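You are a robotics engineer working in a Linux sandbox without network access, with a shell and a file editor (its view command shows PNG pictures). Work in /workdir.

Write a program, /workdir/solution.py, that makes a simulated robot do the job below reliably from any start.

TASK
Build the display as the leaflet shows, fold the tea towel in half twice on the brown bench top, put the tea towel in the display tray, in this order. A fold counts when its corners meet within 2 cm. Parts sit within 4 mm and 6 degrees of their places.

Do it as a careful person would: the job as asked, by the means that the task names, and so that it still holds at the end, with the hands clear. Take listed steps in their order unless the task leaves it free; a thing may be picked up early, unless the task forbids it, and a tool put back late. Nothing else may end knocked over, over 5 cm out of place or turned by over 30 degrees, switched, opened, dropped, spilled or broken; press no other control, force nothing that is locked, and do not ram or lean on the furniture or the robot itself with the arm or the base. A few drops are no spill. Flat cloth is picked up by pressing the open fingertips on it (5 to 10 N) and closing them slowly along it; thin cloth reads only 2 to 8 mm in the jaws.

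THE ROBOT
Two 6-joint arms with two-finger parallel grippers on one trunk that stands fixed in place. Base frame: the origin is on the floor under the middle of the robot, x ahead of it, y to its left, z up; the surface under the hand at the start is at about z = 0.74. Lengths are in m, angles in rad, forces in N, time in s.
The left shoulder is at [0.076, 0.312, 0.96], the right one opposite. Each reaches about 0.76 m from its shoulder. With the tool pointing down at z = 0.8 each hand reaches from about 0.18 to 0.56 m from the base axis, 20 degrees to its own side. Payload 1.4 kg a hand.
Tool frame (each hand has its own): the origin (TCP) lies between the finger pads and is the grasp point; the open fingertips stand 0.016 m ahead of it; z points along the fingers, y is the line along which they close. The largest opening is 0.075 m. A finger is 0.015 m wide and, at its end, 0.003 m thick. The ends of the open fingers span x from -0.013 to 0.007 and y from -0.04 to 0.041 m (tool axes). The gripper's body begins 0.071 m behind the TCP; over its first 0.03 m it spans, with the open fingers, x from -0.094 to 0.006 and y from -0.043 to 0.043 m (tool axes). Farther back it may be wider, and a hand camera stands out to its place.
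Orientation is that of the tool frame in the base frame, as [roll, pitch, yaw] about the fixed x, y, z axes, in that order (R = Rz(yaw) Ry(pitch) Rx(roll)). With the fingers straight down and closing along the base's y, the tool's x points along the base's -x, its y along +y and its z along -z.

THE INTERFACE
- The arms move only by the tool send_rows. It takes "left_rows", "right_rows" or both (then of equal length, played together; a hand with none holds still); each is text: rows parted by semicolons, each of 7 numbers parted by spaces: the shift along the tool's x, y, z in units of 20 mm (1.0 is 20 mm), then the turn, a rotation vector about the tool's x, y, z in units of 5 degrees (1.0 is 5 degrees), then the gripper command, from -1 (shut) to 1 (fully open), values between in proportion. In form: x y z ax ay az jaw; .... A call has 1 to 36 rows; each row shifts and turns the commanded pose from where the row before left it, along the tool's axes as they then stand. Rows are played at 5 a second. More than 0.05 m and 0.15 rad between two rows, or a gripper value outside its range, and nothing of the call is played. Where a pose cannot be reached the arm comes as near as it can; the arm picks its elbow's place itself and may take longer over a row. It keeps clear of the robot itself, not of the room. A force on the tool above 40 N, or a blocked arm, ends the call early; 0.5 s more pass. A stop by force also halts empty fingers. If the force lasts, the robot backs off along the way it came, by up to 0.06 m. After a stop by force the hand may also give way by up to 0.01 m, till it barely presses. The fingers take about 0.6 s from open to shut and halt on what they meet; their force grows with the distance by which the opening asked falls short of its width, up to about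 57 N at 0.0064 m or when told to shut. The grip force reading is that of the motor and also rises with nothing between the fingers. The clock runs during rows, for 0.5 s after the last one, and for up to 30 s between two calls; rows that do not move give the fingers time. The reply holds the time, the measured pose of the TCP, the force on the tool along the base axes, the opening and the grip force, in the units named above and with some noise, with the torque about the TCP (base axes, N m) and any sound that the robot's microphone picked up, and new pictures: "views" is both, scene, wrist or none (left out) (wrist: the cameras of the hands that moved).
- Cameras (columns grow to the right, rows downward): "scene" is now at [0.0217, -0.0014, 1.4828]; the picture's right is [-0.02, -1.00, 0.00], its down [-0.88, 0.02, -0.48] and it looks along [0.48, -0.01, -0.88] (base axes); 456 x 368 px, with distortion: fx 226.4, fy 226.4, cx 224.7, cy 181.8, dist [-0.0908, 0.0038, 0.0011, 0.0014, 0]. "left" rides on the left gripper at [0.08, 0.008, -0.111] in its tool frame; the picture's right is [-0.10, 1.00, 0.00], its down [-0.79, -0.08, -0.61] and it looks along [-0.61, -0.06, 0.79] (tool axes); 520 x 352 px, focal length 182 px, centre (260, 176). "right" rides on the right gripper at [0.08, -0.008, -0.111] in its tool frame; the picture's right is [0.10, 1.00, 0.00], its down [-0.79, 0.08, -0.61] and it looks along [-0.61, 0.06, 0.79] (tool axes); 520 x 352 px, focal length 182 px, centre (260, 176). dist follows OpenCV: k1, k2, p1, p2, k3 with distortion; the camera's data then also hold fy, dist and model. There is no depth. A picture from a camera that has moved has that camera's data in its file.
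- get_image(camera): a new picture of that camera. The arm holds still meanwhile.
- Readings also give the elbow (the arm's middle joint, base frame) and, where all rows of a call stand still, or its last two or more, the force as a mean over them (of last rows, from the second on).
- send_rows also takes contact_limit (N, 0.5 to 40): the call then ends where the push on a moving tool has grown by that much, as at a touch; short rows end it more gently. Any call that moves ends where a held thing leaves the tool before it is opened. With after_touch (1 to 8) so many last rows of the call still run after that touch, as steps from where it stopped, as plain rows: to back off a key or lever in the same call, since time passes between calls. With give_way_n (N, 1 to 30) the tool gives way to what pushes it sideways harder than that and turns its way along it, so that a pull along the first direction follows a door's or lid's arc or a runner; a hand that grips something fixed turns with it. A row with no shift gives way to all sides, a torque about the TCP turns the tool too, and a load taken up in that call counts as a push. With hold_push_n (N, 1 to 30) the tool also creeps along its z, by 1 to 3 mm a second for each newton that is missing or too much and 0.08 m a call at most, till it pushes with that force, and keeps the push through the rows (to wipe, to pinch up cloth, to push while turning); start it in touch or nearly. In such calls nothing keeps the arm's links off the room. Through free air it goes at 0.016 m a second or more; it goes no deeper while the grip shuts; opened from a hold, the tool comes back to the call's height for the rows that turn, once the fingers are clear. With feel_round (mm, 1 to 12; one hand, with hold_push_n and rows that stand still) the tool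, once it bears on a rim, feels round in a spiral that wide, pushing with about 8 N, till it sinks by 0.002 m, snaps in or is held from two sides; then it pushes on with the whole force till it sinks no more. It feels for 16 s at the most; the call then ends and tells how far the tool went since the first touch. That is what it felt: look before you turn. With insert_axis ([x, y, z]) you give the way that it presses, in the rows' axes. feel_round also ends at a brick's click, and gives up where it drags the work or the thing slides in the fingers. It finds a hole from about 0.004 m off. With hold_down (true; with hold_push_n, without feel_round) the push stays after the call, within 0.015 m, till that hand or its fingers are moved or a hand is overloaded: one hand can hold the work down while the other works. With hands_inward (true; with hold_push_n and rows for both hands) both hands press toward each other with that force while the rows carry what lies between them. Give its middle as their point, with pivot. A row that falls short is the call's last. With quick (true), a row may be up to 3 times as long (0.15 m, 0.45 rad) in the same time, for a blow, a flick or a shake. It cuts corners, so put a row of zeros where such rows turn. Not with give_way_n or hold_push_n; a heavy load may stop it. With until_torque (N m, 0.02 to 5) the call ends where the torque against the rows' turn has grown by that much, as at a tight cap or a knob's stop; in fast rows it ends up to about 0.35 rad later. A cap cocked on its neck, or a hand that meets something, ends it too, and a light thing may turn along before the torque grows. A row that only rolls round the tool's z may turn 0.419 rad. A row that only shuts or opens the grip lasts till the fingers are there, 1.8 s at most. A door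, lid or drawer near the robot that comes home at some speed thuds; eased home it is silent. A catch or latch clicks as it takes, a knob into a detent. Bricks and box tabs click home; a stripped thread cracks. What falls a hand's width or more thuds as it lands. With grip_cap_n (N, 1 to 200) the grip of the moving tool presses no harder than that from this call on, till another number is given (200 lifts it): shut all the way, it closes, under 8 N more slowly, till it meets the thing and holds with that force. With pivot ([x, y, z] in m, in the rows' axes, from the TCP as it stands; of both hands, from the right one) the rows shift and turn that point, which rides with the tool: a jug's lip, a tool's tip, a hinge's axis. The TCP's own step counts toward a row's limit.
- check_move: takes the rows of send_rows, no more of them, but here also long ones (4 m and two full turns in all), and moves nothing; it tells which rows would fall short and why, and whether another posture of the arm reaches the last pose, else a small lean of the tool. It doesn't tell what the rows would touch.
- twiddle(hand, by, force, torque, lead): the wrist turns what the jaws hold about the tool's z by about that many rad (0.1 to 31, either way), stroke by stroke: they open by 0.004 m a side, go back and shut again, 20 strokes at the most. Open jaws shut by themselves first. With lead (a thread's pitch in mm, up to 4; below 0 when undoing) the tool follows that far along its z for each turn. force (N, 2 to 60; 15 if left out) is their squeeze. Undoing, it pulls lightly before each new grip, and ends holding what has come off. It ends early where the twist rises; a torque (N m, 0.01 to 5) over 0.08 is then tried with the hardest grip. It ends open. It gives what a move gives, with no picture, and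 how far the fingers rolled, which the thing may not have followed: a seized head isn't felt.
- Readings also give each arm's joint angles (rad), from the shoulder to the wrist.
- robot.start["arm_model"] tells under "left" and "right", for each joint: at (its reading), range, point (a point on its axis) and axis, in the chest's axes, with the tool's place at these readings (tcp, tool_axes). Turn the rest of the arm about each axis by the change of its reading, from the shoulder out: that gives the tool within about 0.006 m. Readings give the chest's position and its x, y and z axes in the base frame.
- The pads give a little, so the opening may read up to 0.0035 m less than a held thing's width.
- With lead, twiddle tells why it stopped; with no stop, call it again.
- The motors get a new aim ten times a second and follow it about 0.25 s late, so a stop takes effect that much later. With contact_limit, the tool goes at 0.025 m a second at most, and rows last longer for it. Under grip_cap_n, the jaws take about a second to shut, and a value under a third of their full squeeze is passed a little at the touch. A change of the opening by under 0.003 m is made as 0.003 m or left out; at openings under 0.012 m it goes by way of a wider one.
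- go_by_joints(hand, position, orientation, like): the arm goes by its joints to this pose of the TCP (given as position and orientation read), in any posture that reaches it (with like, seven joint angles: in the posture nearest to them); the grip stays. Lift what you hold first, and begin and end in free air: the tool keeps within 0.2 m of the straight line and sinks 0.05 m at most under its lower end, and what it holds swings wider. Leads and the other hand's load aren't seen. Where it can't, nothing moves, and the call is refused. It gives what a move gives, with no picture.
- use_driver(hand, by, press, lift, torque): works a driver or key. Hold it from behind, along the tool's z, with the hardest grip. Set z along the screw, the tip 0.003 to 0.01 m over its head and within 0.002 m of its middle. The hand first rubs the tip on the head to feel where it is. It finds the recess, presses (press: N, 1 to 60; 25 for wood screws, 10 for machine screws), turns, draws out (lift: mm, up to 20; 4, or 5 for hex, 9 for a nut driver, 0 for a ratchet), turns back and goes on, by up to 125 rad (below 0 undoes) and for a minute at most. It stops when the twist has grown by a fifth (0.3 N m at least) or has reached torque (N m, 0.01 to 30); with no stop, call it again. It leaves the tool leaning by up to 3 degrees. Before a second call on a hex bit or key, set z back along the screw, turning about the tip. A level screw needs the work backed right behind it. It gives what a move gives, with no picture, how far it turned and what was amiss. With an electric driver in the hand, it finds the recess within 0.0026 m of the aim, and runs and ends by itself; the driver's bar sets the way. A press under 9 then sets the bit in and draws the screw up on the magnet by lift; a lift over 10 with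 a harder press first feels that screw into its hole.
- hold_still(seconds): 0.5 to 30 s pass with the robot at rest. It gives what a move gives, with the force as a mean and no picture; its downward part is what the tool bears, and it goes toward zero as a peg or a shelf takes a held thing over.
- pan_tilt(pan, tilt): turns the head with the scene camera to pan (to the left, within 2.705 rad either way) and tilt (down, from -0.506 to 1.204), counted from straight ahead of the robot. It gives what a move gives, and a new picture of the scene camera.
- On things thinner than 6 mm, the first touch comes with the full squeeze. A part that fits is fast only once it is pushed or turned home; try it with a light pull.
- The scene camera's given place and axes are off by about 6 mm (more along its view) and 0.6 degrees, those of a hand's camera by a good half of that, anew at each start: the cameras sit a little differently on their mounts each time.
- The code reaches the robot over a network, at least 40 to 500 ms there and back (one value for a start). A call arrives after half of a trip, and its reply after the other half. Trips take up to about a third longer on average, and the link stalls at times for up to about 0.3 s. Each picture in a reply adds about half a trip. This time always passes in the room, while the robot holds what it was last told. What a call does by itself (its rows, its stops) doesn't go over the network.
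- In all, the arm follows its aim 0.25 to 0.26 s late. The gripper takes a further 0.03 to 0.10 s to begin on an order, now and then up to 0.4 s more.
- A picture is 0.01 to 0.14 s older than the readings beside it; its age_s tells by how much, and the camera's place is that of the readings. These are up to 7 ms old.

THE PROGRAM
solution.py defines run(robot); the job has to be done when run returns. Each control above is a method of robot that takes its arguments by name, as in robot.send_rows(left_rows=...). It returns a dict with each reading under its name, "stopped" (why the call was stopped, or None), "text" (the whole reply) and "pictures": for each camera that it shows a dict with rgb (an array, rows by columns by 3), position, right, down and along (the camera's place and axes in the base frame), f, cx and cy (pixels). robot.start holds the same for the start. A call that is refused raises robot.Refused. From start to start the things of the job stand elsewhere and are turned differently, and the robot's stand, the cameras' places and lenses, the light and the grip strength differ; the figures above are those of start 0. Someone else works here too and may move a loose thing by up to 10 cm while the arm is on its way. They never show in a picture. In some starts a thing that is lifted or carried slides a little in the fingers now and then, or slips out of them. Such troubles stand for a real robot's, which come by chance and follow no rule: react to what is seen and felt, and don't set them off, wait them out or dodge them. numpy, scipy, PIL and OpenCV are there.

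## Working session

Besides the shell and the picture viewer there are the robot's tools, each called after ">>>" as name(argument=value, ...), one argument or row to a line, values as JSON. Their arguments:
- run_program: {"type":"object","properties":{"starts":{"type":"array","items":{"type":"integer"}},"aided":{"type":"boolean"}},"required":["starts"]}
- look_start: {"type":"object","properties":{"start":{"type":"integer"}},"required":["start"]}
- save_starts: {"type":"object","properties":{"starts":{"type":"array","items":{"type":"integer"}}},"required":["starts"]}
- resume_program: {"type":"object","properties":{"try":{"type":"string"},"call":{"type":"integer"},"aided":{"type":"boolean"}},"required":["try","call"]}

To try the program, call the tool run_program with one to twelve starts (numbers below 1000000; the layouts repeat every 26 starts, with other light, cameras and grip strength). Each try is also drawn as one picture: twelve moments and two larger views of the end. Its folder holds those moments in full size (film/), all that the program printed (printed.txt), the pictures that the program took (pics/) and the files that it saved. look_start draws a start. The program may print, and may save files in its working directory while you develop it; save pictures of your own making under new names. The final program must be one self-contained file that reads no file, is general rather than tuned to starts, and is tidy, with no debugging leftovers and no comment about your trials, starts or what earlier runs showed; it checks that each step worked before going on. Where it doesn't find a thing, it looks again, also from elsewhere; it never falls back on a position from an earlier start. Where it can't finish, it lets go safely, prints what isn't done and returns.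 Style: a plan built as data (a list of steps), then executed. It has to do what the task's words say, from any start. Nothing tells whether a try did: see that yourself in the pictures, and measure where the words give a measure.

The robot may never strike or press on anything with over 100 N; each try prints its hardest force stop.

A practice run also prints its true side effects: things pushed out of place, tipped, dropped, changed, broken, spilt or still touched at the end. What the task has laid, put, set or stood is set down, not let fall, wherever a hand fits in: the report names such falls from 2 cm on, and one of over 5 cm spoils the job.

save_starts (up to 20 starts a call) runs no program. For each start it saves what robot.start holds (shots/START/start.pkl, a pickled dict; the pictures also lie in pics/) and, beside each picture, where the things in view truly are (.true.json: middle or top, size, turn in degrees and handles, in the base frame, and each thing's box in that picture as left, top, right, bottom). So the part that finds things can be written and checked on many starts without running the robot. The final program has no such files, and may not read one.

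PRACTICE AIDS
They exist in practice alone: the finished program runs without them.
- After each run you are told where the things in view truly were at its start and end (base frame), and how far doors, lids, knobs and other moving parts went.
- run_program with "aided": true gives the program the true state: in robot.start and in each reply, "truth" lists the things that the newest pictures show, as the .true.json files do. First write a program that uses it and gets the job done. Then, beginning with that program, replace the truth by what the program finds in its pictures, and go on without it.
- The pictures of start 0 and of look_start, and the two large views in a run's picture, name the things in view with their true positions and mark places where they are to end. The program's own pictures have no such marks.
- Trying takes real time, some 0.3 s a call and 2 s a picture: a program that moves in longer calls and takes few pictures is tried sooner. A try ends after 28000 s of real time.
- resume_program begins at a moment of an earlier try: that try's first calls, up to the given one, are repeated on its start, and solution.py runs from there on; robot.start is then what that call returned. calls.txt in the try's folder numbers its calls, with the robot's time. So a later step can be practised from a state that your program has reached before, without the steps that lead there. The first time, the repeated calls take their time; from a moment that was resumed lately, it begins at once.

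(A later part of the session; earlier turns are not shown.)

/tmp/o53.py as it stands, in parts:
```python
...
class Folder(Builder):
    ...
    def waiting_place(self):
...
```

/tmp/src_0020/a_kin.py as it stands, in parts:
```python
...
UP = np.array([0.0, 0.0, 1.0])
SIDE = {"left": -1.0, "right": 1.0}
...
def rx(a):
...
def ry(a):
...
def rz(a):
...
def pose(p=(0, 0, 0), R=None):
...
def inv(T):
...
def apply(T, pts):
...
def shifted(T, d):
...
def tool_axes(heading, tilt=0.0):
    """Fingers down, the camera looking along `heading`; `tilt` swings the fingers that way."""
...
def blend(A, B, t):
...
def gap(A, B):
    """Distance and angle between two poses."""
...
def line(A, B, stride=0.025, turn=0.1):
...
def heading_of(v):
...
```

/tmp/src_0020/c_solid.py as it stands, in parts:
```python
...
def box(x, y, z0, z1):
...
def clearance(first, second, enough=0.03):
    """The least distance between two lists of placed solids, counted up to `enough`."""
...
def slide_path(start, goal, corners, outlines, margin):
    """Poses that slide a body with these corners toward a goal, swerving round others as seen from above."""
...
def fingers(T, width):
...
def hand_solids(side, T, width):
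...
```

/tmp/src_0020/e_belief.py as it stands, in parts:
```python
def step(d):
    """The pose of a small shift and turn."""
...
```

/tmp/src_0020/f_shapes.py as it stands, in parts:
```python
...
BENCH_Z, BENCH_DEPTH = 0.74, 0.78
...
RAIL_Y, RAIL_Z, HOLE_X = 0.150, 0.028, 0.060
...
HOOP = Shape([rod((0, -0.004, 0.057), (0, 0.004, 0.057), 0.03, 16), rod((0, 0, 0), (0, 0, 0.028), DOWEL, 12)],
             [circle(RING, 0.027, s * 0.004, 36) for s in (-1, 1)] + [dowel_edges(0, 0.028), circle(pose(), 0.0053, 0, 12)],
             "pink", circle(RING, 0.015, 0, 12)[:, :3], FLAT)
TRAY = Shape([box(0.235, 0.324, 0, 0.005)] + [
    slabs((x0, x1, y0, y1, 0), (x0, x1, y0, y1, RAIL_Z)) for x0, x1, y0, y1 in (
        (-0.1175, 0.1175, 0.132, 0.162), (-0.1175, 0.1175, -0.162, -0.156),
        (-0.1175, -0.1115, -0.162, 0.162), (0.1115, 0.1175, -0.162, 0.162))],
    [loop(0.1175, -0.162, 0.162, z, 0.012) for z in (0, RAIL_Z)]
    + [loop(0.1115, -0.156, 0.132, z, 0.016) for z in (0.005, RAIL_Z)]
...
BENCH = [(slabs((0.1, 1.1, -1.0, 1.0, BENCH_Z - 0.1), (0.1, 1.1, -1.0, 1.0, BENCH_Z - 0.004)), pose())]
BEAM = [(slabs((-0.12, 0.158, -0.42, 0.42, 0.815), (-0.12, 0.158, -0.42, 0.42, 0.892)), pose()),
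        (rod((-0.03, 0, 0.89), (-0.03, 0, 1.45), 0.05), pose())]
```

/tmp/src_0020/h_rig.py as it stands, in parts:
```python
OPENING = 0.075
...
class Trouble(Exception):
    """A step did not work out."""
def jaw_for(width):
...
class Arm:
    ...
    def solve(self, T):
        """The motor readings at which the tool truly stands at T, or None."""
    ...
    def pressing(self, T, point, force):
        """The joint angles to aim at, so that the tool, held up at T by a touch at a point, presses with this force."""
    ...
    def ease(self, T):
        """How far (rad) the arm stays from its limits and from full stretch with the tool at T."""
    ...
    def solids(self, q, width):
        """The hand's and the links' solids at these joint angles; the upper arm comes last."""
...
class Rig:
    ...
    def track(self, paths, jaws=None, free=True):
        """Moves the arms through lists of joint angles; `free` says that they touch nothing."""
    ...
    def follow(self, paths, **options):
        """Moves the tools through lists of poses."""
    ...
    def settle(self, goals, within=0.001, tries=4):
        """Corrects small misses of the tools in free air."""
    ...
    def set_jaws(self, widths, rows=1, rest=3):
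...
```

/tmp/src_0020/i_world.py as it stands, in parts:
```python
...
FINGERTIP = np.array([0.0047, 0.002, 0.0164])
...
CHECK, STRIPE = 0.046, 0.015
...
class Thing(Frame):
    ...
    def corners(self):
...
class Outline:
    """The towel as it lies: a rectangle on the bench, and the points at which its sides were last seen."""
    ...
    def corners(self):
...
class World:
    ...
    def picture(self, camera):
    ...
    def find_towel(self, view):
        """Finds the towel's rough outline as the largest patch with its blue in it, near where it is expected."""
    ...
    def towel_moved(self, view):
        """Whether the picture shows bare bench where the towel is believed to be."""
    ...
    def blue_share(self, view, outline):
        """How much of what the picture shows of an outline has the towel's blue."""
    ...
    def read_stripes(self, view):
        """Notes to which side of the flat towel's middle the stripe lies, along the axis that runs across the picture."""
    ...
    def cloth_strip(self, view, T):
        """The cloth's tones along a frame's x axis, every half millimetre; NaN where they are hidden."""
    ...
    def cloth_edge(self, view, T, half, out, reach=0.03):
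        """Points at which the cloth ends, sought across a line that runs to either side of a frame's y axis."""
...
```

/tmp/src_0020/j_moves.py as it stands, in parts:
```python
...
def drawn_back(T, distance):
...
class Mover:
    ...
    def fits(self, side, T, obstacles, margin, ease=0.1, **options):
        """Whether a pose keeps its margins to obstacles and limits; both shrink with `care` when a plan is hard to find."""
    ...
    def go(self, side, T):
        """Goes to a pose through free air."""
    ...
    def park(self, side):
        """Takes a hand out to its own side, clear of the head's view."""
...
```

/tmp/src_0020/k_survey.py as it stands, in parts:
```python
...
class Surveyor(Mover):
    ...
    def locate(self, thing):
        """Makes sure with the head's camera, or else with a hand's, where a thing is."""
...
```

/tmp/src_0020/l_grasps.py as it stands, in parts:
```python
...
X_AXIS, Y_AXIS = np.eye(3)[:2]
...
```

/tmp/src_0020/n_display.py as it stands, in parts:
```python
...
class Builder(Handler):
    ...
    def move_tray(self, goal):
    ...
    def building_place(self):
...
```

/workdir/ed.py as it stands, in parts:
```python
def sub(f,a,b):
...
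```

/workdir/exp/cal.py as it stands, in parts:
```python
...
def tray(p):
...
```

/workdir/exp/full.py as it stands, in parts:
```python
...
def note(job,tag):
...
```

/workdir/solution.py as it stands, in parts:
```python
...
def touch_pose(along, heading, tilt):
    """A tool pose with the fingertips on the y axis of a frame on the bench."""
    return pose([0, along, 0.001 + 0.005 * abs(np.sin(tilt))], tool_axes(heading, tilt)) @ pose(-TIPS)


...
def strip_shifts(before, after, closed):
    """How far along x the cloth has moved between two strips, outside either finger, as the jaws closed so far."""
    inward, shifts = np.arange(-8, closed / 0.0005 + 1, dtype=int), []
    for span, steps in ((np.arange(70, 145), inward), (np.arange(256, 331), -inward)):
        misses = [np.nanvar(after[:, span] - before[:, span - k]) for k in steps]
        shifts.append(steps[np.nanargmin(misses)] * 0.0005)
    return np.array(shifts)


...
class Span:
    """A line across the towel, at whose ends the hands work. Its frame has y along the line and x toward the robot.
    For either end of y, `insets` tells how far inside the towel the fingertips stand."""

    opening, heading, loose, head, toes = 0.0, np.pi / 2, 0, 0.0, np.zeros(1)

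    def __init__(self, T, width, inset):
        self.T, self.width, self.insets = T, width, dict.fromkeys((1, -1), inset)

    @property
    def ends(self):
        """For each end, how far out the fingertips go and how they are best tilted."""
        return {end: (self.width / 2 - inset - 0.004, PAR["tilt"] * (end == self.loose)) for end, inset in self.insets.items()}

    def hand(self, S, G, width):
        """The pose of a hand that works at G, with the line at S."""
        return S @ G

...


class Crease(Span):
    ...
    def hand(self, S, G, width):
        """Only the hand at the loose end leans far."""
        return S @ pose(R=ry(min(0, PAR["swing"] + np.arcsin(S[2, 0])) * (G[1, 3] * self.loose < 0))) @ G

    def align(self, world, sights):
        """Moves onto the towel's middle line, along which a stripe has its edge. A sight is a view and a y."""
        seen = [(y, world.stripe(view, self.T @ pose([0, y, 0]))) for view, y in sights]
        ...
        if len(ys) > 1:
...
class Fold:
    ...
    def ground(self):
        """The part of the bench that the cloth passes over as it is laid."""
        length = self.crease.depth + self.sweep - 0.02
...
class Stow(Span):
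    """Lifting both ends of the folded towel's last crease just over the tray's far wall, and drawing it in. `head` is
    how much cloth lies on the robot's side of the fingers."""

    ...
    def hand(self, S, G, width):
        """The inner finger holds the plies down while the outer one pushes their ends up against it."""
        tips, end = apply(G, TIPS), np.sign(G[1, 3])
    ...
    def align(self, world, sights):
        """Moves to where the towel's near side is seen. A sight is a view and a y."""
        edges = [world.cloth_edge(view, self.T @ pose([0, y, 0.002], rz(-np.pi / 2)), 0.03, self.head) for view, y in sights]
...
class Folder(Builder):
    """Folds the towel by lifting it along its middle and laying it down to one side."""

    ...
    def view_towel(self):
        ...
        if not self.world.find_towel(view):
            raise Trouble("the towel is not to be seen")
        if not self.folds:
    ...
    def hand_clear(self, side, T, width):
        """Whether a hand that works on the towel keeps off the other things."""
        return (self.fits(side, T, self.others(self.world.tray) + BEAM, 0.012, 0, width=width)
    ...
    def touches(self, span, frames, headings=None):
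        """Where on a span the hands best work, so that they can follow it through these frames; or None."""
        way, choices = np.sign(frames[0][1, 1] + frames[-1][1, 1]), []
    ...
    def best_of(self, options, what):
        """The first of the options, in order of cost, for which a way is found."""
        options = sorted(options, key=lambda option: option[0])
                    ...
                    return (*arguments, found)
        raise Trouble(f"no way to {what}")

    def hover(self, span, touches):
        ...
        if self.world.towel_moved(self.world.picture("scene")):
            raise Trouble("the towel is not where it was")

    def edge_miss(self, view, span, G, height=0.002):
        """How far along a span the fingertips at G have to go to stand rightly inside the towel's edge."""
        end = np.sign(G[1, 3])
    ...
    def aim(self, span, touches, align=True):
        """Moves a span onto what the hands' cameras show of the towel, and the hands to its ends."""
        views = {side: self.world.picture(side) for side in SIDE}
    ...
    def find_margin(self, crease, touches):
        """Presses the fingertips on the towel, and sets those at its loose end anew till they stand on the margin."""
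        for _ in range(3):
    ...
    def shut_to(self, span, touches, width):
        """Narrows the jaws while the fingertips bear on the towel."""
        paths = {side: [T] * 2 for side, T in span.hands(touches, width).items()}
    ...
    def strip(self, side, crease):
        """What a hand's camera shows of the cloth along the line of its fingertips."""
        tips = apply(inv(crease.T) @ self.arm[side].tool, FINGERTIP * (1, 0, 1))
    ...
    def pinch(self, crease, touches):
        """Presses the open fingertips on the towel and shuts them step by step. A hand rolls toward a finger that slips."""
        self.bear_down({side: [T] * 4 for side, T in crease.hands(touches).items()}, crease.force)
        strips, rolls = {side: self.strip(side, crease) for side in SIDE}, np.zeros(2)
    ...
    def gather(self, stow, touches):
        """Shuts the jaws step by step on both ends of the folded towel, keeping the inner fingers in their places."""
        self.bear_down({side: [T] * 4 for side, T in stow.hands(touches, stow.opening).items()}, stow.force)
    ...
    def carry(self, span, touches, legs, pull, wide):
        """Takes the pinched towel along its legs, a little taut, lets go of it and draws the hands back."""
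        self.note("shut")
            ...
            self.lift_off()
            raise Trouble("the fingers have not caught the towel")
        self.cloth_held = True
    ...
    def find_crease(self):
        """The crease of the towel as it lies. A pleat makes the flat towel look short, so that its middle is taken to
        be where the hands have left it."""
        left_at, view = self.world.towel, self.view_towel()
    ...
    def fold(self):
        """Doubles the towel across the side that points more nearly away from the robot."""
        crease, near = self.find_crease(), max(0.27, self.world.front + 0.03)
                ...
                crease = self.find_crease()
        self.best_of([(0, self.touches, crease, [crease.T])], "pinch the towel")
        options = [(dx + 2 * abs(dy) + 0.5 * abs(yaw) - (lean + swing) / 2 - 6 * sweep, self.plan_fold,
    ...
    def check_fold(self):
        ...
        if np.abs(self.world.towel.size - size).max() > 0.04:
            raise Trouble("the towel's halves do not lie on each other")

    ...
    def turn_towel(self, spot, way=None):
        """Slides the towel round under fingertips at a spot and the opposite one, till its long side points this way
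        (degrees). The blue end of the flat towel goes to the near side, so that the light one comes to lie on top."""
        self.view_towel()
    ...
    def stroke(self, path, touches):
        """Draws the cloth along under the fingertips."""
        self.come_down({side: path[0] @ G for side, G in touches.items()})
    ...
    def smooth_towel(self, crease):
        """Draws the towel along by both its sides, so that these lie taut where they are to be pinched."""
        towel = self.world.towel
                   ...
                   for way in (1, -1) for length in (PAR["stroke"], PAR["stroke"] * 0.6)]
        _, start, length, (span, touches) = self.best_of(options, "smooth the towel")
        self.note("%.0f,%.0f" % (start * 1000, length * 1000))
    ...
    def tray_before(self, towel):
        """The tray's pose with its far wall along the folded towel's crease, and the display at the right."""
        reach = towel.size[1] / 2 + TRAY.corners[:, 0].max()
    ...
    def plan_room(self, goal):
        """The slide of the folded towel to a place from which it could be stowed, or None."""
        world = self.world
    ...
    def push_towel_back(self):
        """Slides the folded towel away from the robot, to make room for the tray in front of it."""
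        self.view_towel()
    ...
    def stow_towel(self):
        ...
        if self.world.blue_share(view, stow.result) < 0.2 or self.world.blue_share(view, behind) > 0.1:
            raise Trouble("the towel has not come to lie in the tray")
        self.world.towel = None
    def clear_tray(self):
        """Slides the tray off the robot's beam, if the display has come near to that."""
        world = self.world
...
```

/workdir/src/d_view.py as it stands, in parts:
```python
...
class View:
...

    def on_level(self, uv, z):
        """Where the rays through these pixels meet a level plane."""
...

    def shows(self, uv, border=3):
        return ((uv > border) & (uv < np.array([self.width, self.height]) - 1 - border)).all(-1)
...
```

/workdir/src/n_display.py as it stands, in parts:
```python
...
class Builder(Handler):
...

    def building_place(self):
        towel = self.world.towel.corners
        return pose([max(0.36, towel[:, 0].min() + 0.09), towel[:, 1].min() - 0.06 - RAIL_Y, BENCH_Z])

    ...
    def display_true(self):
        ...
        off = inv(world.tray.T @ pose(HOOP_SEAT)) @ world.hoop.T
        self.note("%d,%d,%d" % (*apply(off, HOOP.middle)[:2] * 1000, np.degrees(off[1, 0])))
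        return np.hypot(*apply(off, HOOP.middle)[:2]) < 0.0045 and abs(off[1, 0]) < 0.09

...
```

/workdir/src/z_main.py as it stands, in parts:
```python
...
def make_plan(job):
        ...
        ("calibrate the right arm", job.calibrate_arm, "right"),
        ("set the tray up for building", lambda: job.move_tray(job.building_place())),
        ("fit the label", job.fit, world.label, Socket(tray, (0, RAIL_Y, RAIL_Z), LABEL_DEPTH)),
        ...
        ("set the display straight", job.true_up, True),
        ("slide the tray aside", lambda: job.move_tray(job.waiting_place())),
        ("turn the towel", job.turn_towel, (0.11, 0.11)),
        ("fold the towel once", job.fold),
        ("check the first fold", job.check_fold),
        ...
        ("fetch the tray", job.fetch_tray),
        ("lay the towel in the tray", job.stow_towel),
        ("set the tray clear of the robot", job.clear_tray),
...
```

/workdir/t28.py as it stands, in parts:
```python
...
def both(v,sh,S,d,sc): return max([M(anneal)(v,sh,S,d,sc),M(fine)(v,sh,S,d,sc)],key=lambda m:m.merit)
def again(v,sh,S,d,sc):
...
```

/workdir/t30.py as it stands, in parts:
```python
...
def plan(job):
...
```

```bash
cd /workdir && cat > src/o_towel.py <<'EOF'


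TIPS = np.array([0, 0, 0.017])
TILTS = (0, -0.2, 0.15, -0.4, 0.3, 0.45, 0.58, 0.68, 0.75)
TOWEL = (0.461, 0.317)
TRAY_MIDDLE, TRAY_FLOOR, TRAY_GAP, NEAREST_TRAY = -0.015, 0.005, 0.03, 0.268
DRAG_FORCE, SHUT_PACE, RELEASE_WIDTH = 5.0, 0.006, 0.024
# For the first and the second fold: how far the hands lean (rad) at the end of the laying, and during it.
FOLD_LEANS = (((0.3, 0.6),), ((0.85, 1.1), (0.6, 0.85), (0.6, 0.6), (0.3, 0.6)))
SWEEPS = (0.125, 0.095, 0.065)


def touch_pose(along, heading, tilt):
    """A tool pose with the fingertips on the y axis of a frame on the bench."""
    return pose([0, along, 0.001 + 0.005 * abs(np.sin(tilt))], tool_axes(heading, tilt)) @ pose(-TIPS)


def footprint(T, size, height=0.01):
    return [(box(*size, 0, height), T)]


def shutting(opening):
    return [*np.arange(opening - SHUT_PACE, 0.012, -SHUT_PACE), 0.0, 0.0]


def strip_shifts(before, after, closed):
    """How far along x the cloth has moved between two strips, outside either finger, as the jaws closed so far."""
    inward, shifts = np.arange(-8, closed / 0.0005 + 1, dtype=int), []
    for span, steps in ((np.arange(70, 145), inward), (np.arange(256, 331), -inward)):
        misses = [np.nanvar(after[:, span] - before[:, span - k]) for k in steps]
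        shifts.append(steps[np.nanargmin(misses)] * 0.0005)
    return np.array(shifts)


def carry_legs(start, goal, lift, landing, lean):
    """A gripped line's way, leg by leg: up from the start, through the landing's (x, y, z, lean), down to the goal."""
    stops = [(start, 0.008), (shifted(start, UP * 0.03), 0.014), (start @ pose(UP * lift, ry(landing[0][3])), 0.02),
             *((goal @ pose(stop[:3], ry(stop[3])), 0.012) for stop in landing),
             (goal @ pose(UP * (0.004 + 0.02 * abs(lean)), ry(lean)), 0)]
    return [line(A, B, stride, 0.08) for (A, stride), (B, _) in zip(stops, stops[1:])]


class Span:
    """A line across the towel, at whose ends the hands work. Its frame has y along the line and x toward the robot.
    For either end of y, `insets` tells how far inside the towel the fingertips stand."""

    opening, heading, loose, head, toes = 0.0, np.pi / 2, 0, 0.0, np.zeros(1)

    def __init__(self, T, width, inset):
        self.T, self.width, self.insets = T, width, dict.fromkeys((1, -1), inset)

    @property
    def ends(self):
        """For each end, how far out the fingertips go and how they are best tilted."""
        return {end: (self.width / 2 - inset - 0.004, 0.45 * (end == self.loose)) for end, inset in self.insets.items()}

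    def hand(self, S, G, width):
        """The pose of a hand that works at G, with the line at S."""
        return S @ G

    def hands(self, touches, width=0.0):
        return {side: self.hand(self.T, G, width) for side, G in touches.items()}


class Crease(Span):
    """The line along which the towel is to be folded. The first one lies a little askew, so that the lower ply keeps
    a margin beyond the upper one. That margin, at the loose end on the right, lets the second pinch catch both."""

    opening, pull, parting = 0.052, 0.002, OPENING
    toes = np.array([-0.5, 0.5]) * opening

    def __init__(self, towel, stripes, doubled):
        turn = min((rz(0), rz(np.pi)), key=lambda turn: (towel.T[:3, :3] @ turn)[0, 0])
        self.depth, self.stripes, self.loose, self.slack = TOWEL[doubled] / 2, stripes @ turn[:2, :2], doubled, 0.0
        super().__init__(towel.T @ pose(R=turn) @ pose([self.depth - towel.size[0] / 2, 0, 0]), towel.size[1], 0.014)
        self.least_grip = dict.fromkeys(SIDE, 0.0015)
        if doubled:
            self.insets = {1: 0.012, -1: 0.02}
            self.force, self.tension, self.skew, self.shift = (11.0, 8.0), 0.0, 0.038, 0.0
        else:
            self.force, self.tension, self.skew, self.shift = (8.0, 8.0), 0.008, -0.016, 0.0007

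    def hand(self, S, G, width):
        """Only the hand at the loose end leans far."""
        return S @ pose(R=ry(min(0, 0.6 + np.arcsin(S[2, 0])) * (G[1, 3] * self.loose < 0))) @ G

    def align(self, world, sights):
        """Moves onto the towel's middle line, along which a stripe has its edge. A sight is a view and a y."""
        seen = [(y, world.stripe(view, self.T @ pose([0, y, 0]))) for view, y in sights]
        ys, marks = np.array([pair for pair in seen if pair[1] is not None]).reshape(-1, 2).T
        if len(ys) > 1:
            marks = np.unwrap(marks - self.stripes[0] * STRIPE / 2 - self.skew * ys - self.shift, period=CHECK)
            marks -= CHECK * round(marks.mean() / CHECK)
            slope, shift = np.polyfit(ys, marks, 1)
            self.T, self.slack = self.T @ pose([shift, 0, 0], rz(-slope)), -shift


class Fold:
    """Lifting the towel by a crease and laying it down behind a goal. Its ends sweep over the bench as they land."""

    def __init__(self, crease, goal, lean, swing, sweep):
        self.crease, self.goal, self.lean, self.swing, self.sweep = crease, goal, lean, swing, sweep
        self.slant = 0.13 * crease.loose

    @property
    def ground(self):
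        """The part of the bench that the cloth passes over as it is laid."""
        length = self.crease.depth + self.sweep - 0.02
        middle = (0.01 - length / 2) * np.array([1, self.slant, 0])
        return footprint(self.goal @ pose(middle, rz(self.slant)), (length, self.crease.width), 0.15)

    @property
    def result(self):
        depth = self.crease.depth
        return Outline(self.goal @ pose([-depth / 2, 0, 0], rz(-np.pi / 2)), (self.crease.width, depth))

    def legs(self):
        tail = self.crease.depth - self.crease.opening / 2
        lift, back = tail + 0.04, -tail - self.sweep
        way = [(back, lift), (back, tail + 0.018), (0.025 - tail, tail - 0.015), (-0.03, 0.05)]
        landing = [(x, x * self.slant, z, self.swing) for x, z in way]
        return carry_legs(self.crease.T, self.goal, lift, landing, self.lean)


class Stow(Span):
    """Lifting both ends of the folded towel's last crease just over the tray's far wall, and drawing it in. `head` is
    how much cloth lies on the robot's side of the fingers."""

    heading, head, force, pull, lift = np.pi, 0.018, 10.0, 0.007, 0.062
    opening = parting = 0.048

    def __init__(self, towel, tray, lean, misses):
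        self.lean, self.ahead = lean, towel.size[1] / 2 - self.head
        super().__init__(towel.T @ pose([0, self.ahead, 0], rz(np.pi / 2)), towel.size[0], 0.038)
        self.insets[1] += 0.004 * min(misses, 2)
        self.least_grip = {"left": 0.0015, "right": 0.0015 if misses else 0.0023}
        self.goal = tray @ pose([self.ahead - 0.004, TRAY_MIDDLE, TRAY_FLOOR])
        self.result = Outline(self.goal @ pose([-self.ahead, 0, 0], rz(-np.pi / 2)), towel.size)

    def hand(self, S, G, width):
        """The inner finger holds the plies down while the outer one pushes their ends up against it."""
        tips, end = apply(G, TIPS), np.sign(G[1, 3])
        roll = np.arcsin(0.001 / max(width, 0.0067))
        return S @ pose(tips, rx(-end * roll)) @ pose(Y_AXIS * end * width / 2 - tips) @ G

    def align(self, world, sights):
        """Moves to where the towel's near side is seen. A sight is a view and a y."""
        edges = [world.cloth_edge(view, self.T @ pose([0, y, 0.002], rz(-np.pi / 2)), 0.03, self.head)
                 for view, y in sights]
        if min(map(len, edges)) > 4:
            marks = [np.median(apply(inv(self.T), edge)[:, 0]) - self.head for edge in edges]
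            slope, shift = np.polyfit([y for _, y in sights], marks, 1)
            self.T = self.T @ pose([shift, 0, 0], rz(-slope))

    def legs(self):
        wall, over = -0.116 - self.ahead, self.lift - TRAY_FLOOR
        landing = [(wall, 0, over, 0.3 * self.lean), (wall + 0.04, 0, over, 0.4 * self.lean),
                   (-0.02, 0, 0.022, self.lean)]
        return carry_legs(self.T, self.goal, self.lift, landing, self.lean)


class Folder(Builder):
    """Folds the towel by lifting it along its middle and laying it down to one side."""

    folds, stow_misses, smooth, cloth_held = 0, 0, False, False

    def view_towel(self):
        for side in SIDE:
            self.park(side)
        view = self.world.picture("scene")
        if not self.world.find_towel(view):
            raise Trouble("the towel is not to be seen")
        if not self.folds:
            self.world.read_stripes(view)
        return view

    def others(self, *left_out):
        return [s for thing in self.world.things if thing not in left_out for s in thing.solids]

    def hand_clear(self, side, T, width):
        """Whether a hand that works on the towel keeps off the other things."""
        return (self.fits(side, T, self.others(self.world.tray) + BEAM, 0.012, 0, width=width)
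                and self.fits(side, T, self.world.tray.solids + BENCH, 0.003, 0, width=width / 3))

    def hand_choices(self, side, span, end, frames, headings):
        """The ways in which a hand can work at one end of a span, each with its merit and the poses that it takes."""
        arm, (out, best) = self.arm[side], span.ends[end]
        for heading, tilt in product(headings, [tilt for tilt in TILTS if not best or abs(tilt - best) < 0.16]):
            G = touch_pose(end * out, -end * heading, tilt)
            first, last = span.hand(frames[0], G, span.opening), span.hand(frames[-1], G, span.opening / 2)
            poses = [shifted(first, UP * 0.05), drawn_back(last, 0.05), first] + [span.hand(S, G, 0.0) for S in frames]
            if (all(clearance(hand_solids(side, T, 0.0), BEAM, 0.012) >= 0.012 * self.care for T in poses[:-7:-1])
                    and all(arm.ease(T) > 0.08 * self.care for T in poses)):
                yield min(0.3, *map(arm.ease, poses)) - (0.4 + 2 * best) * abs(tilt - best), G, poses

    def touches(self, span, frames, headings=None):
        """Where on a span the hands best work, so that they can follow it through these frames; or None."""
        way, choices = np.sign(frames[0][1, 1] + frames[-1][1, 1]), {}
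        widths = [span.opening] * 3 + [span.opening / 3] * len(frames)
        for side, s in SIDE.items():
            choices[side] = list(self.hand_choices(side, span, -s * way, frames, headings or [span.heading]))
            if not choices[side]:
                return None

        @cache
        def clear(side, k):
            return all(self.hand_clear(side, T, w) for T, w in zip(choices[side][k][2], widths))

        pairs = product(*map(enumerate, choices.values()))
        for (i, left), (j, right) in sorted(pairs, key=lambda pair: -pair[0][1][0] - pair[1][1][0]):
            arms = ([arm.solids(arm.solve(T), w) for arm, T in zip(self.arm.values(), pair)]
                    for *pair, w in zip(left[2], right[2], widths))
            apart = all(clearance(*pair) > 0.012 + 0.008 * self.care for pair in arms)
            if apart and clear("left", i) and clear("right", j):
                return {"left": left[1], "right": right[1]}
        return None

    def plan_carry(self, span, legs):
        return self.touches(span, [span.T] + [S for leg in legs for S in leg[::-3][::-1]])

    def best_of(self, options, what):
        """The first of the options, in order of cost, for which a way is found."""
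        options = sorted(options, key=lambda option: option[0])
        for self.care in (1.0, 0.4):
            for _, plan, *arguments in options:
                found = plan(*arguments)
                if found:
                    return (*arguments, found)
        raise Trouble(f"no way to {what}")

    def hover(self, span, touches):
        self.rig.set_jaws(dict.fromkeys(SIDE, span.opening))
        for side, T in span.hands(touches, span.opening).items():
            self.go(side, shifted(T, UP * 0.05))
        if self.world.towel_moved(self.world.picture("scene")):
            raise Trouble("the towel is not where it was")

    def edge_miss(self, view, span, G, height=0.002):
        """How far along a span the fingertips at G have to go to stand rightly inside the towel's edge."""
        end = np.sign(G[1, 3])
        frame = span.T @ pose([-span.head, 0, height], rz(np.pi * (end < 0)))
        out, inset = end * apply(G, FINGERTIP * (1, 0, 1))[1], span.insets[end]
        x, y, _ = apply(inv(frame), self.world.cloth_edge(view, frame, 0.055, out + inset)).T
        if len(x) < 10:
            return 0.0
        edge = np.polyval(np.polyfit(x, y, 2), (span.toes + span.head) * end).min()
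        stripe = self.world.stripe(view, frame @ pose([0, edge - 0.025, -0.002], rz(-np.pi / 2)), CHECK / 2)
        if end == span.loose and stripe is not None:
            margin = 0.025 + stripe - STRIPE / 2
            inset = max(0.003, margin - 0.004)
        return end * max(edge - inset - out, -0.03)

    def aim(self, span, touches, align=True):
        """Moves a span onto what the hands' cameras show of the towel, and the hands to its ends."""
        views = {side: self.world.picture(side) for side in SIDE}
        if align:
            span.align(self.world, [(views[side], apply(G, TIPS)[1] * 0.85) for side, G in touches.items()])
        for side, G in touches.items():
            touches[side] = shifted(G, Y_AXIS * self.edge_miss(views[side], span, G))

    def find_margin(self, crease, touches):
        """Presses the fingertips on the towel, and sets those at its loose end anew till they stand on the margin."""
        for _ in range(3):
            self.bear_down({side: [T] * 3 for side, T in crease.hands(touches).items()}, crease.force)
            G = inv(crease.T) @ self.arm["right"].tool
            miss = self.edge_miss(self.world.picture("right"), crease, G, apply(G, FINGERTIP * (1, 0, 1))[2] - 0.001)
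            if abs(miss) < 0.0025:
                return
            self.rig.follow({"right": [shifted(crease.T @ touches["right"], UP * z) for z in (0.004, 0.012)]},
                            free=False)
            touches["right"] = shifted(touches["right"], Y_AXIS * miss)
            self.come_down({"right": crease.T @ touches["right"]})

    def come_down(self, poses):
        above = {side: shifted(T, UP * 0.015) for side, T in poses.items()}
        self.rig.follow({side: line(self.arm[side].tool, T, 0.012) for side, T in above.items()})
        self.rig.settle(above, 0.001, 3)
        self.rig.follow({side: [shifted(T, UP * z) for z in (0.01, 0.006, 0.003)] for side, T in poses.items()},
                        free=False)

    def bear_down(self, paths, force, ramp=3, **options):
        """Moves the hands through poses while their fingertips press down; the force grows over `ramp` poses."""
        push = dict(zip(SIDE, np.ones(2) * force))
        aims = {side: [self.arm[side].pressing(T, apply(T, TIPS), -UP * push[side] * min(1, (k + 1) / ramp))
                       for k, T in enumerate(poses)] for side, poses in paths.items()}
        return self.rig.track(aims, free=False, **options)

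    def shut_to(self, span, touches, width):
        """Narrows the jaws while the fingertips bear on the towel."""
        paths = {side: [T] * 2 for side, T in span.hands(touches, width).items()}
        for _ in range(3):
            if self.bear_down(paths, span.force, 1, jaws=dict.fromkeys(SIDE, [jaw_for(width)])):
                return

    def lift_off(self, **options):
        self.rig.follow({side: line(arm.tool, drawn_back(arm.tool, 0.06), 0.01) for side, arm in self.arm.items()},
                        free=False, **options)

    def strip(self, side, crease):
        """What a hand's camera shows of the cloth along the line of its fingertips."""
        tips = apply(inv(crease.T) @ self.arm[side].tool, FINGERTIP * (1, 0, 1))
        T = crease.T @ pose([*tips[:2], 0.002], rx(np.pi * (tips[1] > 0)))
        return self.world.cloth_strip(self.world.picture(side), T)

    def pinch(self, crease, touches):
        """Presses the open fingertips on the towel and shuts them step by step. A hand rolls toward a finger that
        slips."""
        self.bear_down({side: [T] * 4 for side, T in crease.hands(touches).items()}, crease.force)
        strips, rolls = {side: self.strip(side, crease) for side in SIDE}, np.zeros(2)
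        for width in shutting(crease.opening):
            self.shut_to(crease, {side: pose(Y_AXIS * crease.tension * np.sign(G[1, 3]), ry(roll)) @ G
                                  for (side, G), roll in zip(touches.items(), rolls)}, width)
            if width > 0.033:
                shifts = [strip_shifts(strip, self.strip(side, crease), crease.opening - width)
                          for side, strip in strips.items()]
                rolls = np.clip(10 * np.sum(shifts, 1), -0.07, 0.07)

    def gather(self, stow, touches):
        """Shuts the jaws step by step on both ends of the folded towel, keeping the inner fingers in their places."""
        self.bear_down({side: [T] * 4 for side, T in stow.hands(touches, stow.opening).items()}, stow.force)
        ends = np.sign([G[1, 3] for G in touches.values()])

        def drift():
            misses = [inv(stow.T) @ arm.tool - stow.hand(pose(), touches[side], arm.width)
                      for side, arm in self.arm.items()]
            return ends * [apply(miss, TIPS)[1] for miss in misses]

        start, leads = drift(), np.zeros(2)
        for width in shutting(stow.opening):
            self.shut_to(stow, {side: shifted(G, Y_AXIS * lead)
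                                for (side, G), lead in zip(touches.items(), leads * ends)}, width)
            leads = np.clip(leads - 0.8 * (drift() - start + 0.001), -0.02, 0.01)

    def caught(self, span):
        """Whether both hands hold enough cloth. If not, they let go of it again."""
        self.smooth = False
        self.cloth_held = all(self.arm[side].width >= least for side, least in span.least_grip.items())
        if not self.cloth_held:
            self.rig.set_jaws(dict.fromkeys(SIDE, span.opening), 6)
            self.lift_off()
        return self.cloth_held

    def carry(self, span, touches, legs):
        """Takes the pinched towel along its legs, a little taut, lets go of it and draws the hands back."""
        grips = {side: shifted(G, Y_AXIS * span.pull * np.sign(G[1, 3])) for side, G in touches.items()}
        for leg in legs:
            self.rig.follow({side: [span.hand(S, G, 0.0) for S in leg] for side, G in grips.items()}, free=False)
        widths = RELEASE_WIDTH * np.array([0.25, 0.5, 0.75, 1, 1, 1])
        self.rig.follow({side: [span.hand(legs[-1][-1], G, width) for width in widths] for side, G in grips.items()},
                        jaws=dict.fromkeys(SIDE, list(map(jaw_for, widths))), free=False)
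        self.cloth_held = False
        self.lift_off(jaws=dict.fromkeys(SIDE, np.linspace(jaw_for(RELEASE_WIDTH), jaw_for(span.parting), 8)))

    def find_crease(self):
        """The crease of the towel as it lies. A pleat makes the flat towel look short, so that its middle is taken to
        be where the hands have left it."""
        left_at, view = self.world.towel, self.view_towel()
        towel = self.world.towel
        x, y, _ = apply(inv(left_at.T), towel.middle)
        if not self.folds and abs(x) < 0.06 and abs(y) < 0.03 and towel.middle[0] < left_at.middle[0] - 0.01:
            towel.T = shifted(towel.T, -x * left_at.T[:3, 0])
        crease = Crease(towel, self.world.stripes, self.folds)
        crease.align(self.world, [(view, y) for y in np.linspace(-1, 1, 5) * (crease.width / 2 - 0.035)])
        return crease

    def plan_fold(self, fold):
        return clearance(fold.ground, self.others()) >= 0.02 * self.care and self.plan_carry(fold.crease, fold.legs())

    def fold_options(self, crease):
        near, farther = max(0.27, self.world.front + 0.03), np.arange(6 if self.folds else 3) * 0.03
        for dx, y, yaw, (lean, swing), sweep in product(farther, (0, -0.04, 0.04, -0.08, 0.08), (0, -0.25, 0.25),
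                                                        FOLD_LEANS[self.folds], SWEEPS):
            cost = dx + 2 * abs(y) + 0.5 * abs(yaw) - (lean + swing) / 2 - 6 * sweep
            yield cost, self.plan_fold, Fold(crease, pose([near + dx, y, BENCH_Z], rz(np.pi + yaw)), lean, swing, sweep)

    def fold(self):
        """Doubles the towel across the side that points more nearly away from the robot."""
        crease = self.find_crease()
        for _ in range(3):
            if not self.smooth or crease.slack > 0.0045:
                self.smooth_towel(crease)
                crease = self.find_crease()
        self.best_of([(0, self.touches, crease, [crease.T])], "pinch the towel")
        fold, touches = self.best_of(self.fold_options(crease), "fold the towel")
        self.hover(crease, touches)
        self.aim(crease, touches)
        self.come_down(crease.hands(touches))
        if crease.loose:
            self.find_margin(crease, touches)
        self.pinch(crease, touches)
        if not self.caught(crease):
            raise Trouble("the fingers have not caught the towel")
        self.carry(crease, touches, fold.legs())
        self.world.towel, self.folds, self.smooth = fold.result, self.folds + 1, True
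        self.world.stripes = crease.stripes @ rz(-np.pi / 2)[:2, :2]

    def check_fold(self):
        self.view_towel()
        size = np.array([TOWEL[2 - self.folds] / self.folds, TOWEL[self.folds - 1] / 2])
        if np.abs(self.world.towel.size - size).max() > 0.04:
            raise Trouble("the towel's halves do not lie on each other")

    def plan_turn(self, goal, spot):
        towel, across = self.world.towel, pose(R=rz(heading_of(spot) - np.pi / 2))
        outlines = [thing.corners for thing in self.world.things if thing.known and not thing.parent]
        path = slide_path(towel.T, goal, Outline(pose(), towel.size).corners, outlines, 0.015 * self.care)
        if any(T[0, 3] - abs(T[0, :2] @ spot) <= self.world.front + 0.02 for T in path):
            return None
        span, frames = Span(towel.T @ across, 2 * np.hypot(*spot), -0.004), [T @ across for T in path]
        touches = self.touches(span, frames[:1] + frames[::-4][::-1], list(np.radians(np.arange(0, 360, 45))))
        return touches and (span, touches, frames, Outline(path[-1], towel.size))

    def turn_towel(self, spot, way=None):
        """Slides the towel round under fingertips at a spot and the opposite one, till its long side points this way
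        (degrees). The blue end of the flat towel goes to the near side, so that the light one comes to lie on top."""
        self.view_towel()
        towel, front = self.world.towel, self.world.front
        options, (a, b) = [], spot
        way = 180 * (self.world.stripes[0] > 0) if way is None else way
        xs = max(0.33, front + towel.size[0] / 2 - 0.08) + np.arange(6) * 0.025
        for yaw, x, y, less in product((-18, 0, 18), xs, np.arange(-2, 3) * 0.04, (0, 0.025)):
            goal = pose([x, y, BENCH_Z], rz(np.radians(way + yaw)))
            overhang = max(0, front - Outline(goal, towel.size).corners[:, 0].min())
            half = blend(towel.T, goal, 0.5)
            spot = max(((a - less, b), (less - a, b)), key=lambda spot: abs(half[1, :2] @ spot))
            cost = 2 * overhang + np.dot(gap(towel.T, goal), (0.5, 0.05)) + 0.001 * abs(yaw) + 2 * abs(y)
            options.append((cost + 4 * max(0, x - 0.43) + 3 * less, self.plan_turn, goal, spot))
        self.slide_towel(*self.best_of(options, "turn the towel")[-1])

    def slide_towel(self, span, touches, path, result):
        self.hover(span, touches)
        self.draw_along(path, touches)
        self.world.towel = result

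    def draw_along(self, path, touches):
        """Draws the cloth along under the fingertips."""
        self.come_down({side: path[0] @ G for side, G in touches.items()})
        frames = path[:1] * 2 + path + path[-1:]
        self.bear_down({side: [T @ G for T in frames] for side, G in touches.items()}, DRAG_FORCE)
        self.lift_off()

    def plan_smoothing(self, crease, start, length):
        span = Span(crease.T @ pose([start, 0, 0]), crease.width, 0.015 if self.folds else 0.007)
        last, front = span.T @ pose([length, 0, 0]), self.world.front
        if (apply(crease.T, [crease.depth + length, 0, 0])[0] <= front - 0.1
                or any(apply(last, [0, end * out, 0])[0] <= front + 0.015 for end, (out, _) in span.ends.items())):
            return None
        touches = self.touches(span, [span.T, last])
        return touches and (span, touches)

    def smooth_towel(self, crease):
        """Draws the towel along by both its sides, so that these lie taut where they are to be pinched."""
        towel = self.world.towel
        options = [(-length - 0.1 * way, self.plan_smoothing, crease, way * 0.06, way * length)
                   for way in (1, -1) for length in (0.04, 0.024)]
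        *_, length, (span, touches) = self.best_of(options, "smooth the towel")
        self.hover(span, touches)
        self.aim(span, touches, False)
        self.draw_along([span.T @ pose([x, 0, 0]) for x in np.linspace(0, length, 7)], touches)
        self.world.towel, self.smooth = Outline(shifted(towel.T, span.T[:3, 0] * length), towel.size), True

    def stow_options(self):
        return [(-lean, self.plan_stow, Stow(self.world.towel, self.world.tray.T, lean, self.stow_misses))
                for lean in (-0.2, -0.35, -0.5, -0.65)]

    def plan_stow(self, stow):
        return self.plan_carry(stow, stow.legs())

    def tray_before(self, towel):
        """The tray's pose with its far wall along the folded towel's crease, and the display at the right."""
        reach = towel.size[1] / 2 + TRAY.corners[:, 0].max()
        between = np.clip(towel.middle[0] - reach - NEAREST_TRAY, 0.015, TRAY_GAP)
        return towel.T @ pose(R=rz(np.pi / 2)) @ pose([reach + between, -TRAY_MIDDLE, 0])

    def plan_room(self, goal):
        """The slide of the folded towel to a place from which it could be stowed, or None."""
        world = self.world
        before = world.tray.local, world.towel
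        world.towel = Outline(goal, world.towel.size)
        world.tray.local = self.tray_before(world.towel)
        standing = [s for thing in (world.leaflet, world.block) for s in thing.solids]
        found = (clearance(world.tray.solids + footprint(goal, world.towel.size), standing) > 0.015 * self.care
                 and any(plan(stow) for _, plan, stow in self.stow_options()))
        world.tray.local, world.towel = before
        return found and self.plan_turn(goal, (0.075, 0.01))

    def push_towel_back(self):
        """Slides the folded towel away from the robot, to make room for the tray in front of it."""
        self.view_towel()
        front, behind = self.world.front, TRAY.corners[:, 0].max() + TRAY_GAP + self.world.towel.size[1] / 2
        options = [(abs(x - max(0.33, front + 0.11)) + abs(y) / 2, self.plan_room,
                    pose([x + behind, y, BENCH_Z], rz(np.pi / 2)))
                   for x, y in product(np.arange(0.245, 0.38, 0.012), (0, -0.04, 0.04, 0.08)) if x > front + 0.04]
        self.slide_towel(*self.best_of(options, "make room for the tray")[-1])

    def set_tray_aside(self):
        x, y = max(0.36, self.world.front + 0.18), self.world.towel.corners[:, 1].min() - 0.27
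        self.move_tray(pose([x, y, BENCH_Z], rz(-np.pi / 2)))

    def fetch_tray(self):
        self.view_towel()
        self.move_tray(self.tray_before(self.world.towel))

    def stow_towel(self):
        """Takes the folded towel by the ends of its crease and draws it over the tray's wall."""
        world = self.world
        self.view_towel()
        self.locate(world.tray)
        stow, touches = self.best_of(self.stow_options(), "lay the towel in the tray")
        self.hover(stow, touches)
        self.aim(stow, touches)
        self.come_down(stow.hands(touches, stow.opening))
        self.gather(stow, touches)
        if not self.caught(stow):
            self.stow_misses += 1
            raise Trouble("the fingers have not caught all plies")
        self.carry(stow, touches, stow.legs())
        for side in SIDE:
            self.park(side)
        view, behind = world.picture("scene"), Outline(stow.goal @ pose([-0.215, 0, 0]), (0.05, 0.3))
        if world.blue_share(view, stow.result) < 0.2 or world.blue_share(view, behind) > 0.1:
            raise Trouble("the towel has not come to lie in the tray")
        world.towel = None

    def clear_tray(self):
        """Slides the tray off the robot's beam, if the display has come near to that."""
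        world = self.world
        self.locate(world.tray)
        if clearance(world.sign.solids, BEAM) < 0.012:
            self.move_tray(shifted(world.tray.T, X_AXIS * 0.05))
EOF
python3 - <<'EOF'
from ed import *
sub('z_main','''("slide the tray aside", lambda: job.move_tray(job.waiting_place())),''','''("slide the tray aside", job.set_tray_aside),''')
sub('z_main','''lambda: job.move_tray(job.building_place())),''','''job.set_tray_up),''')
sub('n_display','''    def building_place(self):
        towel = self.world.towel.corners
        return pose([max(0.36, towel[:, 0].min() + 0.09), towel[:, 1].min() - 0.06 - RAIL_Y, BENCH_Z])''','''    def set_tray_up(self):
        """Slides the tray to where both hands reach its rail, just right of the towel."""
        x, y, _ = self.world.towel.corners.min(0)
        self.move_tray(pose([max(0.36, x + 0.09), y - 0.06 - RAIL_Y, BENCH_Z]))''')
sub('n_display','''        self.note("%d,%d,%d" % (*apply(off, HOOP.middle)[:2] * 1000, np.degrees(off[1, 0])))\n''','')
between('d_view','    def on_level','    def shows','')
EOF
cat ed.py; grep -n "on_level\|def shows" src/*.py; cat t30.py dt2.sh; grep -n "building_place\|waiting_place" *.py exp/*.py | cut -c1-120
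```

```text
def sub(f,a,b):
    f='/workdir/src/'+f+'.py' if '/' not in f else f
    s=open(f).read();assert s.count(a)==1,(f,a,s.count(a));open(f,'w').write(s.replace(a,b))
def between(f,a,b,new):
    f='/workdir/src/'+f+'.py' if '/' not in f else f
    s=open(f).read();i=s.index(a);j=s.index(b,i+1) if b else len(s);open(f,'w').write(s[:i]+new+s[j:])
src/d_view.py:61:    def shows(self, uv, border=3):
from dry import *
import dry as D,os
World.blue_share=lambda w,v,o:0.6*(o.size[0]>0.1);World.find_towel=lambda w,v:True;World.towel_moved=lambda *a:False
World.stripe=lambda *a:None;Job.edge_miss=lambda *a:0.0;Job.note=lambda j,t:isinstance(t,str) and ',' in t and t[0]!='z' and D.F.notes.append(t);World.cloth_edge=lambda *a:np.zeros((0,3));Job.strip=lambda *a:np.tile(np.sin(np.arange(401)/20),(9,1))
desc=lambda p:' '.join('%s%.0f'%(h[0],np.degrees(np.arcsin(np.clip(G[2,0],-1,1)))*-1) for h,G in p.items())
def lay(job,span,p,*a):
    L=job.lay_now;g=L.goal;D.F.notes.append('%s %.0f '%(g[:2,3].round(2),np.degrees(heading_of(-g[:3,0])))+desc(p)+' L%.1f s%.0f'%(L.lean,1000*getattr(L,'sweep',0))+('' if job.care==1 else '!'))
    D.F.grip.update(left=0,right=0)
for nm in ('pinch','gather'): wrapm(Job,nm,lambda j,*a:D.F.grip.update(left=.002,right=.002))
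wrapm(Job,'carry',None,lay)
b=Job.best_of
def best(job,o,what):
    r=b(job,o,what);D.F.last=r
    if 'turn' in what or 'room' in what:
        _,G,path,res=r[-1];path=[T@inv(path[-1])@res.T for T in path];oh=[100*(job.world.front-Outline(T,job.world.towel.size).corners[:,0].min()) for T in path]
        D.F.notes.append(' '.join('%s%.0f'%(h[0],np.degrees(np.arccos(-G[2,2]))) for h,G in G.items())+'%s %.0f oh%.0f/%.0f j%.0f'%(path[-1][:2,3].round(2),np.degrees(heading_of(path[-1][:3,0])),max(oh),oh[-1],1000*max(gap(a,b)[0] for a,b in zip(path,path[1:])))+('' if job.care==1 else '!'))
    return r
Job.best_of=best
def plan(job):
    job.world.stripes=np.ones(2);w=job.world;w.tray.put(None,job.building_place(),STANDING,STANDING)
    for name,f,*a in make_plan(job):
        if name.startswith('fit'): a[0].put(a[1].host,a[1].T,SEATED,SEATED)
    return make_plan(job)[11:int(os.environ.get("LAST",20))+1]
D.make_plan=plan;PAR.update(eval("dict(%s)"%os.environ.get("P","")))
if __name__=='__main__':
  for n in map(int,sys.argv[1:]): dry(n,int(os.environ.get("SEED",0)),0)
(OMP_NUM_THREADS=1 python3 t30.py $1 > /tmp/a.txt & OMP_NUM_THREADS=1 python3 t30.py $2 > /tmp/b.txt; wait); cat /tmp/a.txt /tmp/b.txt
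solution.py:1880:    def building_place(self):
solution.py:2624:    def waiting_place(self):
solution.py:2640:        ("set the tray up for building", lambda: job.move_tray(job.building_place())),
solution.py:2647:        ("slide the tray aside", lambda: job.move_tray(job.waiting_place())),
t18.py:17:    w,job=truth_world(n);w.tray.put(None,job.building_place(),STANDING,STANDING);s='%d '%n
t20.py:4:    w,job=truth_world(n);w.tray.put(None,job.building_place(),STANDING,STANDING);print(n,'tray',w.tray.T[:2,3],
t21.py:3:  w,job=truth_world(n);w.tray.put(None,job.building_place(),STANDING,STANDING);w.label.put(w.tray,w.tray.T@pose
t30.py:20:    job.world.stripes=np.ones(2);w=job.world;w.tray.put(None,job.building_place(),STANDING,STANDING)
```

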